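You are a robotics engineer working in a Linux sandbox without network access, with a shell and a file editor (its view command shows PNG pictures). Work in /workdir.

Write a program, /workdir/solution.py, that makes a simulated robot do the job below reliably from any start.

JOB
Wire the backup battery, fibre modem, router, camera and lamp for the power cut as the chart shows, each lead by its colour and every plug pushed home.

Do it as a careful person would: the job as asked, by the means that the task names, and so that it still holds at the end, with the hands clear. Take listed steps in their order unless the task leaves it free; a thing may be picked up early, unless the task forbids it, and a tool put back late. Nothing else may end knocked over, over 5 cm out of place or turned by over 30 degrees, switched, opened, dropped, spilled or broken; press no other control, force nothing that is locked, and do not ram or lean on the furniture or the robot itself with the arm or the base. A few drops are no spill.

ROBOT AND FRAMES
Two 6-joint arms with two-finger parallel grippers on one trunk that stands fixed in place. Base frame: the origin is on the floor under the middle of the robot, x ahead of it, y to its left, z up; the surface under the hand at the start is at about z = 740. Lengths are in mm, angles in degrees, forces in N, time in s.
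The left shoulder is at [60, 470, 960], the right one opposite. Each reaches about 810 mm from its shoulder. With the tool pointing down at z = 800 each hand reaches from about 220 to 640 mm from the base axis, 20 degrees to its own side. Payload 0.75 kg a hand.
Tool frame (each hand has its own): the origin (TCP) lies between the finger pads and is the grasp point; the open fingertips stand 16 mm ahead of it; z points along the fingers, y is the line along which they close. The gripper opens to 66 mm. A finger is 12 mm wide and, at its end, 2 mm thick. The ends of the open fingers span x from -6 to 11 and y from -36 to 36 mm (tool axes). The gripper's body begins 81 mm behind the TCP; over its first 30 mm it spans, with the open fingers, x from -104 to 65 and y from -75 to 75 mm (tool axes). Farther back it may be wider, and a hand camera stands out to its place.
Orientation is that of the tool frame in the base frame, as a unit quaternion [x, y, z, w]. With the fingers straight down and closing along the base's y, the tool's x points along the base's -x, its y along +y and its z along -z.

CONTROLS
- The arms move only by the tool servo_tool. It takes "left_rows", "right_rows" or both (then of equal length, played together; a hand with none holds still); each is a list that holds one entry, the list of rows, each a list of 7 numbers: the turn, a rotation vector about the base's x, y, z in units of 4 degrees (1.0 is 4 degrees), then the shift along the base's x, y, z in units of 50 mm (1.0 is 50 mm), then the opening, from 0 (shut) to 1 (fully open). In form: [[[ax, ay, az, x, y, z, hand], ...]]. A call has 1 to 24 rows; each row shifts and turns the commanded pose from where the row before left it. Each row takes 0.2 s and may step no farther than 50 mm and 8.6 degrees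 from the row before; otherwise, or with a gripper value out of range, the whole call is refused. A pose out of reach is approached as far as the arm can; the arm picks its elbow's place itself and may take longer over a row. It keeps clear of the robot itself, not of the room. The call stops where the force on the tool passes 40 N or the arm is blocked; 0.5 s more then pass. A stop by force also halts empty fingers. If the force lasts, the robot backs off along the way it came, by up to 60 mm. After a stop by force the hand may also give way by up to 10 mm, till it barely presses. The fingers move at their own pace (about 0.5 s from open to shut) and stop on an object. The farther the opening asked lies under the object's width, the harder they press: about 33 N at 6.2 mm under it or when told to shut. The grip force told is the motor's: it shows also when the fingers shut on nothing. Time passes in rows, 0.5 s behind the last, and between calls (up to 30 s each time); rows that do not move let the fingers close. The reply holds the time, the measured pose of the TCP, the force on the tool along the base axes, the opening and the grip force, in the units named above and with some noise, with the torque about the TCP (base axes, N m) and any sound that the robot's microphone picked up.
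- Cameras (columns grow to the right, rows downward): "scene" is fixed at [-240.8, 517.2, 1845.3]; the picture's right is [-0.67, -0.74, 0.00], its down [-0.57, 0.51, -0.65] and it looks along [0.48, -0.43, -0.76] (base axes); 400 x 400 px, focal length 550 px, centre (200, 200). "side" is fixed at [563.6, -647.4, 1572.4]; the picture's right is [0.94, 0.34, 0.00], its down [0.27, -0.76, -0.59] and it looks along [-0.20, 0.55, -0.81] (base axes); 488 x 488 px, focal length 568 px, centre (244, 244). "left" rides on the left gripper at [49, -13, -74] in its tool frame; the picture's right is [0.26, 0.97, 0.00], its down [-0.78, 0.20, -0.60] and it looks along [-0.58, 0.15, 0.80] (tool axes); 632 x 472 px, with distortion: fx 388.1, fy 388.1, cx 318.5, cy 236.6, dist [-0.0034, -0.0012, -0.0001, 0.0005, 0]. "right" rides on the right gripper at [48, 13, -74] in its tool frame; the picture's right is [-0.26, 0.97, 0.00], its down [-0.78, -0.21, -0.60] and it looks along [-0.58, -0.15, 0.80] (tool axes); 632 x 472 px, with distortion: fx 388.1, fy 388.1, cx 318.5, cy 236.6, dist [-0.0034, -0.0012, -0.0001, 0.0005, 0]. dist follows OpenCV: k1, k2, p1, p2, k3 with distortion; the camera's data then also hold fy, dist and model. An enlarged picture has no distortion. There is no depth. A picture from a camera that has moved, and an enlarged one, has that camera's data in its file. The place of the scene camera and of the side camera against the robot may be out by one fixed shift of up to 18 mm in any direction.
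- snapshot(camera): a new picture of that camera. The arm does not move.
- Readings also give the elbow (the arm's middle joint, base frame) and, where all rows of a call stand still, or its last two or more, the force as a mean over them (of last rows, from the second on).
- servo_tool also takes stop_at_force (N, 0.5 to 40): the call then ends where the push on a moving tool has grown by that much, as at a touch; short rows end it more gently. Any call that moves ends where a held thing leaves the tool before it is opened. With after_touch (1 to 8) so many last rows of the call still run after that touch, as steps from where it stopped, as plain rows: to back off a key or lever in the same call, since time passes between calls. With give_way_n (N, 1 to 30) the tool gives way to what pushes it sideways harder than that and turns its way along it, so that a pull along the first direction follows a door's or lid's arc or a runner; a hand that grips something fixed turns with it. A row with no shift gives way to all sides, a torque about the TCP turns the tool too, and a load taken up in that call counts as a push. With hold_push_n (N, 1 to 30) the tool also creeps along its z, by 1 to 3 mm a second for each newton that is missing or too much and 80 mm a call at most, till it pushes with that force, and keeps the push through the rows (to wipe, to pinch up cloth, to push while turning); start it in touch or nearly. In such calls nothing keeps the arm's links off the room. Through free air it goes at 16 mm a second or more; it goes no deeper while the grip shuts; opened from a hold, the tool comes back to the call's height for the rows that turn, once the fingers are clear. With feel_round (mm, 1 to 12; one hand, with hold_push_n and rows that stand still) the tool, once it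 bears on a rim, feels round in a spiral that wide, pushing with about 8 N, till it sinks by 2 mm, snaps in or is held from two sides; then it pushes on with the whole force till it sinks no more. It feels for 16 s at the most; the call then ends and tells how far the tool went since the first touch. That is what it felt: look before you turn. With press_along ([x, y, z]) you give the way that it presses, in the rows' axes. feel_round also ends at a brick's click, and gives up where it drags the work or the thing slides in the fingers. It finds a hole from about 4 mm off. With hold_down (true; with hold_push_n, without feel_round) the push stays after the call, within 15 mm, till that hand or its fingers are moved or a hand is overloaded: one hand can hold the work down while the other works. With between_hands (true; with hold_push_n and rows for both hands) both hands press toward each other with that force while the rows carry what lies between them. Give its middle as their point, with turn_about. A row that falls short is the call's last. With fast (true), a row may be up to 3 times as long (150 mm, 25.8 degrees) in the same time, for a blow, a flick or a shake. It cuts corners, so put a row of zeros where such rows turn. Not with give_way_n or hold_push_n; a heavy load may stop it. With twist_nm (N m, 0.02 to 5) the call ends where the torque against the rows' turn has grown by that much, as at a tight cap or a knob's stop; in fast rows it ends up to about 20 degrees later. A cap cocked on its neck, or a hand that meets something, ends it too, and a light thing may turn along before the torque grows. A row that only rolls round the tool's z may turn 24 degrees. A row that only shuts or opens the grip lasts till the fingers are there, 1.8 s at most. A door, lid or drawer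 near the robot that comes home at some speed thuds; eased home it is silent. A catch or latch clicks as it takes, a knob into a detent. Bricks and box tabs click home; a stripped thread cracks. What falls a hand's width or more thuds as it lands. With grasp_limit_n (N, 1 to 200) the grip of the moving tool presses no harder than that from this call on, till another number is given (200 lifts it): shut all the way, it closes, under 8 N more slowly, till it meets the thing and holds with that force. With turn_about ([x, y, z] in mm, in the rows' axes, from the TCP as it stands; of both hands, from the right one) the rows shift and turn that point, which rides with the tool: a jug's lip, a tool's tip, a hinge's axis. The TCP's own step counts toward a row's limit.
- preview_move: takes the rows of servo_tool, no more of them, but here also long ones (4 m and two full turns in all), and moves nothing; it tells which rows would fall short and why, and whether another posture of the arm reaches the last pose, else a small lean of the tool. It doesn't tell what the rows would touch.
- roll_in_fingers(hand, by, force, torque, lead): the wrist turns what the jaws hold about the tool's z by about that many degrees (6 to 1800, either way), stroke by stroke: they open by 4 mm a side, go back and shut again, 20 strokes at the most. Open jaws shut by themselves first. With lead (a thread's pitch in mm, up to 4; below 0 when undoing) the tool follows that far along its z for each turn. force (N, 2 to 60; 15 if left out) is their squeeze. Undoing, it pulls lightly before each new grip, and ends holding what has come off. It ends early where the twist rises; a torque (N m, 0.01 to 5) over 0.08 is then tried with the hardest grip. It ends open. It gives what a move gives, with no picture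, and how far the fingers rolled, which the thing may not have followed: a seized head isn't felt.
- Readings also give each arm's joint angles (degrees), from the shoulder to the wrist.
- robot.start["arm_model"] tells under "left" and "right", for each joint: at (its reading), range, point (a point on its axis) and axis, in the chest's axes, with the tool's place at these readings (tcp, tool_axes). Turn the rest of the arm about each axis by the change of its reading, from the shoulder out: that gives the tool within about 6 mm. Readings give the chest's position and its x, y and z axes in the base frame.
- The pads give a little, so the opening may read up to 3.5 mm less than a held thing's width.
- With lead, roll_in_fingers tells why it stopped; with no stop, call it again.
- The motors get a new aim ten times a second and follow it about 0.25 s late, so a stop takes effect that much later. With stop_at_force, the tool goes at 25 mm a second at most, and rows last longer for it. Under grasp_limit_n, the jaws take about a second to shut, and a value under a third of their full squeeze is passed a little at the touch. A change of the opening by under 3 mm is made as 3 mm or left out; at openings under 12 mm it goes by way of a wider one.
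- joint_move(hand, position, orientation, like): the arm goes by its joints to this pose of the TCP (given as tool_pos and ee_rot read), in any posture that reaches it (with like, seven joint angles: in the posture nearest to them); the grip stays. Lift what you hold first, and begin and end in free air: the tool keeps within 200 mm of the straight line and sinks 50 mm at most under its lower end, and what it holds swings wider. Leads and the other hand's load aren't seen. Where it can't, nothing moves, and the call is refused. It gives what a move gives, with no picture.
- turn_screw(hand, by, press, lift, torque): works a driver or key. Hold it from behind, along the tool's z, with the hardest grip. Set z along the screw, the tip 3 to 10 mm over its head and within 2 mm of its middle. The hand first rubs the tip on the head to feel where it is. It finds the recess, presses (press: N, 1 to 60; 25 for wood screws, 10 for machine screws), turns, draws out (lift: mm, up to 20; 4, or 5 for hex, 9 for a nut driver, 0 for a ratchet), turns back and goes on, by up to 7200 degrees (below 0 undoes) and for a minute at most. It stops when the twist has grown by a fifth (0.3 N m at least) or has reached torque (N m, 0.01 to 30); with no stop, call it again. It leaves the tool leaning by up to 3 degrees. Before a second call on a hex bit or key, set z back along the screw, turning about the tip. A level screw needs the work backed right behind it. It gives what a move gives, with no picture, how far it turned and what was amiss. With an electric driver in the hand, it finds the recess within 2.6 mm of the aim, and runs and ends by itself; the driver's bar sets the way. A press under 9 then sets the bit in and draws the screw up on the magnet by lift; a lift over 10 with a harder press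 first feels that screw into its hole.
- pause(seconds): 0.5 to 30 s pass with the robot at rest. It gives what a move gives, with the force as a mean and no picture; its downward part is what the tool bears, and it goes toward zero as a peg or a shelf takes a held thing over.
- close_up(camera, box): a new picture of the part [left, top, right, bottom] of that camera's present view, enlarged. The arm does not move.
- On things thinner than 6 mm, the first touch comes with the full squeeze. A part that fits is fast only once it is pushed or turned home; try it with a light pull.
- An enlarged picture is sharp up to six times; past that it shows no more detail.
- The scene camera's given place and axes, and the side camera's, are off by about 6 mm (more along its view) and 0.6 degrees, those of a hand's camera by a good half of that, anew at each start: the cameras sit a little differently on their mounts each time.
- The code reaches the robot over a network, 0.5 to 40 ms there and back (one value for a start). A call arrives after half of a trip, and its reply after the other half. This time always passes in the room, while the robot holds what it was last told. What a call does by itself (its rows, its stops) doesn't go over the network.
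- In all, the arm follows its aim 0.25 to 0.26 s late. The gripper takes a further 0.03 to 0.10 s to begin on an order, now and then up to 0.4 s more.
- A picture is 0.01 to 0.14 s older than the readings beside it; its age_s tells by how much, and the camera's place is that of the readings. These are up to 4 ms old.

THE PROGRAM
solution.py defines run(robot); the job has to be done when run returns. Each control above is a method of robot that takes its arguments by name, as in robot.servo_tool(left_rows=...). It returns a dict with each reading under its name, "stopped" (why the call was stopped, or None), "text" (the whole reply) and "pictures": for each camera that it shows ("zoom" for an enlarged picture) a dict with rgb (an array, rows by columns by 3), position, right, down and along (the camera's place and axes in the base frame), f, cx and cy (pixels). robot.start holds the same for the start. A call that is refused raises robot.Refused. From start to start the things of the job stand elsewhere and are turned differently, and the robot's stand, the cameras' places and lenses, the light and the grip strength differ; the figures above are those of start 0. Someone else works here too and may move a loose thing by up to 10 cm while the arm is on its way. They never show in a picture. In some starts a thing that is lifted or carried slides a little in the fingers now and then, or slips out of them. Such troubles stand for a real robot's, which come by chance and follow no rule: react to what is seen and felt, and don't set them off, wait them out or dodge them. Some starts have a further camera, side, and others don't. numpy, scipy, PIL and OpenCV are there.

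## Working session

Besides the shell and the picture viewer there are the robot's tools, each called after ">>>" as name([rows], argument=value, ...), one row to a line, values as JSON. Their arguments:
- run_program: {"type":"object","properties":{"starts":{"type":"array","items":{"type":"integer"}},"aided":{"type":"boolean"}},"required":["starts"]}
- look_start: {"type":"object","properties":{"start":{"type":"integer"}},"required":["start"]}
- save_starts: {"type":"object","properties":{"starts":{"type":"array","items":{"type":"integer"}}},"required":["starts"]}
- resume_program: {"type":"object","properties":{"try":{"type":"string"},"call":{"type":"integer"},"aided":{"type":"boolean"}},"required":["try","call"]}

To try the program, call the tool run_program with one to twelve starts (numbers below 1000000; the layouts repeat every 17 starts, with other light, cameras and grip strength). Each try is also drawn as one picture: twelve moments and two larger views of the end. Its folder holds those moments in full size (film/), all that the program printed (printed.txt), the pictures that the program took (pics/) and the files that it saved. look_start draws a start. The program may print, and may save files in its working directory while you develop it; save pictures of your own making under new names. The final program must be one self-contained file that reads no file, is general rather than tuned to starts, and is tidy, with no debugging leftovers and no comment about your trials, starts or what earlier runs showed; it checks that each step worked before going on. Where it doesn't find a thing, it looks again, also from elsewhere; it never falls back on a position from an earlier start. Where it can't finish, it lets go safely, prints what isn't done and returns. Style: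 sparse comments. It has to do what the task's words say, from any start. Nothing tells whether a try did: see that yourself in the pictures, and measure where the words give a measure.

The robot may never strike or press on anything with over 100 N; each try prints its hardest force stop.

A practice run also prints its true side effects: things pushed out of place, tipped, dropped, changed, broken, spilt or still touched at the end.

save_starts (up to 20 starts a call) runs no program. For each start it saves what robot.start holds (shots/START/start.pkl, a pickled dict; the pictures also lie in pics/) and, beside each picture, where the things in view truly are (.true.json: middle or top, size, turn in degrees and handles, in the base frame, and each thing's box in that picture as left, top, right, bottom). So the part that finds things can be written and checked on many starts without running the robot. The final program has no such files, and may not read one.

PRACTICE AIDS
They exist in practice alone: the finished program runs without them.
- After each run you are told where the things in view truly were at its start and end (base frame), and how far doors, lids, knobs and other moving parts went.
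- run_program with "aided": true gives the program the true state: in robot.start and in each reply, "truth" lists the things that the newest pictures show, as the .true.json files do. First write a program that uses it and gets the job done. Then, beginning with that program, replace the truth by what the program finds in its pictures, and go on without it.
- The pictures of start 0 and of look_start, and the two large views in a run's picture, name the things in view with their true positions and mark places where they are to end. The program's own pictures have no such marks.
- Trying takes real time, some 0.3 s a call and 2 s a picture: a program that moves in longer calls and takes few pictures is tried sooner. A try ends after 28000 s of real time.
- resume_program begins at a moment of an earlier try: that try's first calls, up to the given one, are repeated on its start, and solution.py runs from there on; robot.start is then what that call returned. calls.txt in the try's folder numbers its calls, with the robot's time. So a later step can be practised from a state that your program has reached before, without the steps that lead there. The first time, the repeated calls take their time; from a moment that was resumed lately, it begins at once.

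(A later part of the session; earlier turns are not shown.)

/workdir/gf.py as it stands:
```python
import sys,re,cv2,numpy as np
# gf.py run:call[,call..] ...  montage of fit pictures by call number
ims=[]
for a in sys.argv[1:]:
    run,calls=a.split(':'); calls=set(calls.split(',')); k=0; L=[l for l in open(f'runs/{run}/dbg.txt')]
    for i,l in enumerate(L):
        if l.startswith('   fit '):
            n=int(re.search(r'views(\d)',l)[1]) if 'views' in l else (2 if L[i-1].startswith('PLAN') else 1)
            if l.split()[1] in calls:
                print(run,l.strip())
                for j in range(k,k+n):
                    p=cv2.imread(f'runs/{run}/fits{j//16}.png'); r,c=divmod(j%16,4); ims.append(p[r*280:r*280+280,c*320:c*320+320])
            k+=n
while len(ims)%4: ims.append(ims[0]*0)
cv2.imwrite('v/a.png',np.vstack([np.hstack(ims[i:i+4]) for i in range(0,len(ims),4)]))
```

```bash
cd /workdir && python3 sm.py 018_start9 018_start10 018_start12
```

```text
== 018_start9
rms 0.18279026194626039 56 [539.2    6.   742.56  -0.07   0.09   0.09   0.04  -0.14   0.     0.  ]
rms 0.24089422144934464 111 [537.81   3.   741.97  -0.21   0.13   0.13   0.13  -0.1   -0.09  -0.08]
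 .89
85 FIB LAN yel c3 l 12,25,0;6 .83 g12.9 .97 s0.4 F18 x-1.3 .87 gap 0.1 .92
142 ROU WAN yel c4 l 12,25,0;6 .81 g12.9 .97 s0.7 F20 x-0.0 .82 gap -0.4 .66
198 BAC 12V bla c23 r 12,25,20;6 .66 g10.1 .96 s0.3 F24 x2.0 .95 gap -0.8 .65
256 ROU 12V bla c12 l 12,25,-20;6 .67 g10.5 1. s0.4 F14 x0.7 .68 gap -0.3 .84
309 CAM 5V whi c2 r 12,25,0;6 .69 g11.9 .98 s0.2 F14 x-2.4 .65 gap 0.2 .92
363 BAC USB A whi c6 r 12,30,0;6 .45 g16.1 .42 s0.9 F12 x-8.8 .73 s1.1 s0.6 F20 x-4.7
the right arm was held up: stopped in row 3 (right hand): the arm was blocked; the commanded pose is now the measured one
 F0 x-1.8 .80 gap 0.5 1.
451 FIB 9V red c4 l 12,25,0;6 .81 g10.8 .95 s0.4 F22 x0.4 .93 gap -0.6 !! 509 the red plug is no longer where it was
 .85
526 BAC 9V red c21 r 12,10,0,4.3,0,6 RELAY .78 g10.1 .99
562 BAC 9V red c7 l 16,30,0;6 .84 g10.1 .96 s0.4 F20 x-0.1 .86 gap -0.7 .88
619 LAM 5V gre c3 r 12,25,0;6 .67 g11.9 .84 s0.6 F16 x-0.7 .68 gap -0.0 1.
674 BAC USB B gre c7 r 12,25,0;3 .96 g16.1 .81 s0.3 F28 x1.8 .77 gap -0.6 .88
734 ROU LAN blu c2 l 12,25,0;6 .81 g12.9 .88 s0.7 F16 x-1.1 .78 gap 1.2 .85
788 CAM LAN blu c2 r 12,25,0;6 .78 g12.9 1. s0.4 F14 x-0.5 .76 gap -0.8 .67 gap 0.0 .64 gap 0.0 .77 gap -0.7 .78 gap -0.1 .82 gap -0.1 .84 gap -1.0 .87 gap -0.6 .78 gap 1.1 .71 gap 0.2 .79 gap -0.2 .85 gap -0.7 .83 gap -0.2
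time 1553.670238494873 850
== 018_start10
rms 0.1810088303162998 63 [ 539.23 -147.6   741.51   -0.4     0.02    0.08    0.08   -0.01    0.     -0.15]
rms 0.20231530234923106 124 [ 539.45 -146.49  741.42   -0.4    -0.13    0.18    0.06   -0.08   -0.08   -0.09]
 .85
85 CAM 5V whi c8 r 16,25,0;6 .80 g11.9 .79 s0.7 F9 x-1.4 .66 gap 0.5 .81
137 BAC USB A whi c12 r 12,25,-20;6 .74 g16.3 .28 s1.0 s1.0 s1.2 F12 x-9.1 .55 s1.0 s0.7 F24 x1.5 .75 gap -0.0 .85
240 FIB LAN yel c5 l 12,25,0;6 .78 g12.9 .99 s0.3 F16 x-1.4 .83 gap -0.4 !! 295 the yellow plug is no longer where it was
 !! 313 the yellow plug is no longer where it was
 !! 331 the yellow plug is no longer where it was
 !! 349 the yellow plug is no longer where it was
 .92
366 BAC USB B gre c5 r 12,25,0;3 .81 g15.6 .97 s0.7 F22 x-1.6 .83 gap 0.4 .87
424 LAM 5V gre c7 r 12,20,0;6 .83 g11.9 .82 s0.8 F12 x-7.5 .83 s0.7 F18 x-1.2 .64 gap -0.3 .96
501 FIB 9V red c2 l 12,25,0;6 .83 g10.5 .90 s0.2 F20 x-0.3 .85 gap -1.0 .88
557 BAC 9V red c5 r 12,25,0;3 .82 g10.5 1. s1.2 s0.4 F22 x-3.7
the right arm was held up: stopped in row 3 (right hand): the arm was blocked; the commanded pose is now the measured one
 F0 x1.9 .85 gap -1.2 !! 624 the yellow plug is no longer where it was
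 .63
641 BAC 12V bla c30 r 12,25,0;3 .63 g10.5 heard: pop .68 heard: pop, pop s19.9 s1.1 s0.4 F20 x1.4 .94 gap -0.8 .51
713 ROU 12V bla c15 l 12,35,-10;6 .53 g10.5 .51 s0.3 F12 x-0.1 .60 gap 0.5 .84
765 CAM LAN blu c2 r 12,25,0;6 .80 g12.9 .99 s0.7 F18 x-1.0 .80 gap -0.9 1.
822 ROU LAN blu c5 r 12,35,0;6 .92 g12.9 .85 s0.4 F14 x-1.4 .82 gap 1.3 !! 876 the yellow plug is no longer where it was
 .74
893 ROU WAN yel c27 r 12,10,0,4.3,0,6 RELAY .71 g12.6 .90
929 ROU WAN yel c18 l 9,25,0;6 .65 g12.9 .99 s0.4 F16 x-1.1 .86 gap -0.3 .80 gap -0.2 .85 gap -0.9 .86 gap 0.2 .62 gap 0.5 .81 gap 0.7 .86 gap -0.3 .95 gap -0.4 .77 gap 0.1 .00 .00 .00 gap None .80 gap -0.3 .13 .13 .12 gap None .00 .00 .00 gap None .81
1021 CAM 5V whi c22 r 16,20,-20;3 .72 g11.9 .91 s0.5 F14 x-0.9 .59 gap 1.0 .83
1075 BAC USB B gre c2 r 12,25,0;6 .81 g15.6 .99 s0.3 F18 x-1.0 .84 gap 0.2 .85
1131 LAM 5V gre c32 r 16,25,-10;6 .68 g11.9 .62 s0.3 F12 x-8.6 .64 s0.3 F12 x-6.7 !! 1184 the green plug does not go in
 .00 .00 .00 gap None .89
1216 LAM 5V gre c6 r 12,20,0;6 .84 g11.9 .81 s0.9 F24 x-1.3 .61 gap 0.0 .61 gap -0.0 .58 gap 1.1 .80 gap -0.4 .79 gap 0.3 .76 gap 0.3 .91 gap -0.6 .85 gap -0.8 .81 gap 1.2 .50 gap 0.3 .82 gap 0.1 .94 gap -0.7 .80 gap -0.1
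time 2250.6227259635925 1283
== 018_start12
rms 0.22610646254853928 54 [533.08   5.44 738.28  -0.25   0.07   0.22   0.18   0.22  -0.23  -0.39]
rms 0.308891914775298 112 [534.78   6.56 738.76  -0.04   0.07   0.08   0.07   0.02  -0.06  -0.11]
 .81
86 FIB LAN yel c6 l 16,20,0;6 .81 g12.8 .88 s0.3 F18 x0.1 .80 gap -0.1 .88
142 ROU WAN yel c7 l 12,25,10;6 .73 g12.8 .99 s0.4 F12 x-13.7 .99 s0.6 F22 x-2.6 .82 gap 0.7 .87
220 CAM 5V whi c12 r 12,25,20;6 .68 g12.8 .59 s0.4 F12 x-6.1 .73 s0.7 F12 x-6.7 !! 273 the white plug does not go in
 .13 .14 .13 gap None .94
305 FIB 9V red c2 l 12,25,0;6 .85 g10.4 .88 s0.3 F24 x1.6 .94 gap -0.9 !! 361 a place cannot be looked at
 .90
380 BAC 9V red c27 r 12,10,15,4.3,0,6 RELAY .76 g10.4 .94
417 BAC 9V red c11 l 16,35,0;6 .83 g10.4 1. s0.5 F12 x-0.6 .85 gap -0.4 .90
474 LAM 5V gre c4 r 12,25,0;6 .32 g12.0 .66 s0.5 F3 x-2.2 .67 gap 0.6 .74
525 BAC USB B gre c49 l 5,10,0;3 RELAY .57 g16.0 .71
561 BAC USB B gre c31 r 12,25,0;6 .70 g16.0 .71 s0.7 F16 x-1.6 .84 gap -0.0 !! 615 the black plug is no longer where it was
 .64
632 BAC 12V bla c10 r 12,25,0;6 .59 g10.4 .95 s0.8 F16 x0.6 .95 gap -1.5 !! 686 the black plug is no longer where it was
 !! 704 the black plug is no longer where it was
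 !! 722 the black plug is no longer where it was
 !! 740 the black plug is no longer where it was
 .54
761 BAC USB A whi c18 r 16,25,-20;6 .16 !! 763 the white plug is not where it was
 !! 781 the black plug is no longer where it was
 .70
798 CAM 5V whi c26 r 16,30,0;3 .78 g12.0 .63 s1.1 s1.2 s0.7 F12 x-6.0 .53 s1.3 s0.6 F22 x-1.0 .68 gap 1.5 !! 901 the white plug is no longer where it was
 !! 919 the white plug is no longer where it was
 .78
936 BAC USB A whi c18 l 12,10,0,4.3,0,6 RELAY .72 g16.0 .75
976 BAC USB A whi c20 r 12,30,0;3 .74 g16.0 .98 s0.3 F14 x-2.3 .75 gap 1.2 .90
1031 CAM LAN blu c2 r 12,25,0;6 .71 g12.8 .90 s0.7 F12 x-3.8 .82 gap 0.6 .84
1083 ROU LAN blu c2 l 12,25,0;6 .81 g12.8 .92 s0.2 F20 x-0.1 .78 gap 0.9 .81 gap -0.2 .85 gap -1.2 .81 gap 0.3 .08 .08 .09 gap None .74 gap 0.9 .85 gap -0.1 .91 gap -0.7 .75 gap 0.9 .75 gap -0.3 .80 gap 0.5 .70 gap 1.2 .68 gap 0.5 .25
1198 ROU 12V bla c54 l 12,25,0;3 .15 !! 1200 the black plug is not where it was
 .80 gap -0.7 .84 gap -1.3 .80 gap 0.5 .08 .09 .09 gap None .74 gap 0.8 .84 gap 0.1 .92 gap -1.4 .75 gap 0.7 .81 gap 0.7 .80 gap 0.5 .69 gap 1.3 .70 gap 0.5 .29
1293 ROU 12V bla c33 l 16,15,0;6 .26 !! 1299 the left arm was held up: out of reach
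 .42
1333 ROU 12V bla c25 l 5,10,0;3 RELAY .41 g10.4 .81
1370 ROU 12V bla c35 l 9,30,0;6 .91 g10.4 .80 s0.9 F14 x1.8 .68 gap -0.3 .83 gap -0.3 .85 gap -1.2 .83 gap 0.3 .68 gap -0.2 .76 gap 0.8 .84 gap 0.0 .89 gap -1.7 .81 gap 0.5 .81 gap -0.3 .80 gap 0.1 .69 gap 1.5 .70 gap 0.5
time 2452.381556034088 1432
```

```bash
cd /workdir && python3 gf.py 018_start9:377,398 018_start10:150,187,1144,1165 018_start12:233,254,811,848
```

```text
018_start9 fit 377 white usb-a 0.42 [-0.17  0.31 -0.25 -0.11  0.49  0.4 ]
018_start9 fit 398 white usb-a 0.73 [-0.09  0.26 -0.22  0.39  2.13  0.63]
018_start10 fit 150 white usb-a 0.28 [-0.1   0.21 -0.24 -0.03  0.23  0.34]
018_start10 fit 187 white usb-a 0.55 [ 0.97  0.26  0.21  0.16 -1.62 -0.49]
018_start10 fit 1144 green usb-c 0.62 [ 0.94  0.53 -0.03 -0.16  0.05  1.08]
018_start10 fit 1165 green usb-c 0.64 [0.27 0.08 0.06 0.14 0.74 0.14]
018_start12 fit 233 white usb-c 0.59 [-0.48 -0.43  0.02  0.02  0.96  0.65]
018_start12 fit 254 white usb-c 0.73 [-0.91 -0.11 -0.26 -0.37 -1.27 -0.22]
018_start12 fit 811 white usb-c 0.63 [ 0.03 -0.03  0.02  0.19  0.07  0.08]
018_start12 fit 848 white usb-c 0.53 [-0.15 -0.14  0.13  0.1  -0.93 -0.56]
```

View /workdir/v/a.png

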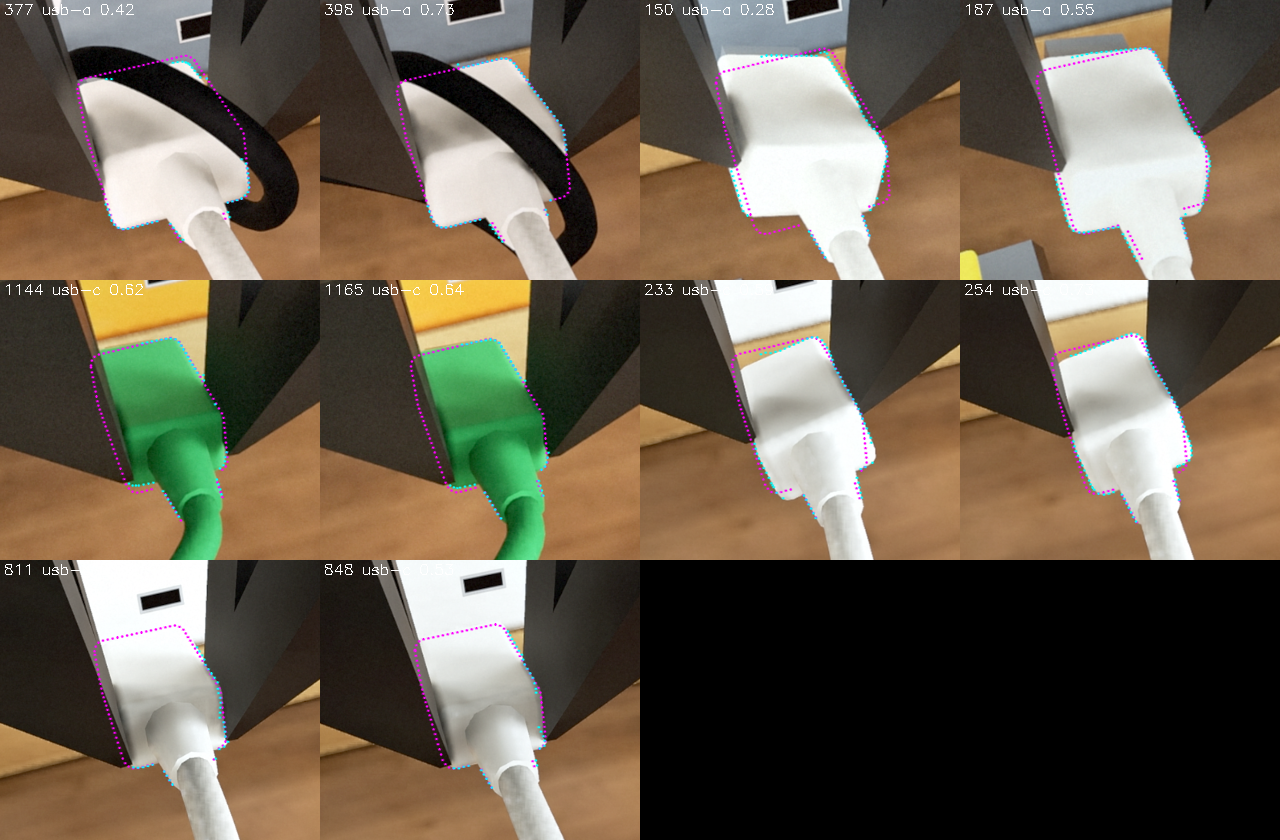

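```bash
cd /workdir && cat m.py; ls runs/018_start10/map*; python3 m.py v/a.png 2 0.8 $(ls runs/018_start10/map* | sed -n '1p;3p;8p;9p;10p;11p;12p;13p;14p;15p'); cat t17.py | head -30
```

```text
import sys,cv2,numpy as np
# montage: m.py out cols scale files...   (hand pictures are turned upright)
out,cols,sc=sys.argv[1],int(sys.argv[2]),float(sys.argv[3])
ims=[]
for f in sys.argv[4:]:
    im=cv2.imread(f)
    if im.shape[:2]==(472,632): im=im[::-1,::-1]
    im=cv2.resize(im,None,fx=sc,fy=sc,interpolation=cv2.INTER_CUBIC if sc>1 else cv2.INTER_AREA)
    cv2.putText(im,f.split('/')[-1][:-4],(5,16),0,.55,(0,255,255),1); ims.append(im)
H=max(i.shape[0] for i in ims);W=max(i.shape[1] for i in ims)
ims=[cv2.copyMakeBorder(i,0,H-i.shape[0],0,W-i.shape[1],0) for i in ims]
while len(ims)%cols: ims.append(np.zeros_like(ims[0]))
cv2.imwrite(out,np.vstack([np.hstack(ims[i:i+cols]) for i in range(0,len(ims),cols)]))
runs/018_start10/map0082.png
runs/018_start10/map0134.png
runs/018_start10/map0238.png
runs/018_start10/map0292.png
runs/018_start10/map0310.png
runs/018_start10/map0328.png
runs/018_start10/map0346.png
runs/018_start10/map0364.png
runs/018_start10/map0421.png
runs/018_start10/map0499.png
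runs/018_start10/map0555.png
runs/018_start10/map0622.png
runs/018_start10/map0639.png
runs/018_start10/map0711.png
runs/018_start10/map0763.png
runs/018_start10/map0818.png
runs/018_start10/map0874.png
runs/018_start10/map0891.png
runs/018_start10/map0927.png
runs/018_start10/map1018.png
runs/018_start10/map1072.png
runs/018_start10/map1128.png
runs/018_start10/map1213.png
import json,glob,pickle,numpy as np
from lib import *
B={s:pickle.load(open(f'runs/011_start{s}/cal.pkl','rb'))['state'][:2] for s in range(9)}
B.update({9:(539,6),10:(539,-144),11:(435,-135),12:(539,6)})
for s in sorted(B):
    T=json.load(open(glob.glob(f'shots/{s}/pics/*scene.true.json')[0])); T=T if isinstance(T,list) else T.get('things',T)
    out=[]
    for c in COLOURS:
        P=[np.array(t['centre'][:2])-B[s] for t in T if t['name']==c+' plug']
        if not P:
            t=[t for t in T if t['name']==c+' lead'][0]; P=[np.array(p[:2])-B[s] for p in t['corners'][::2]]
        P.sort(key=lambda p:-p[1]); S=[DEVICES[k.device].y+k.y for k in SOCKETS if k.colour==c]
        out.append((max(p[0] for p in P),f'{c[:3]} '+' '.join(f'({p[0]:4.0f},{p[1]:4.0f}{y-p[1]:+4.0f})' for p,y in zip(P,S))))
    print(s,np.round(B[s]).astype(int),'|'.join(o for _,o in sorted(out,reverse=True)))
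```

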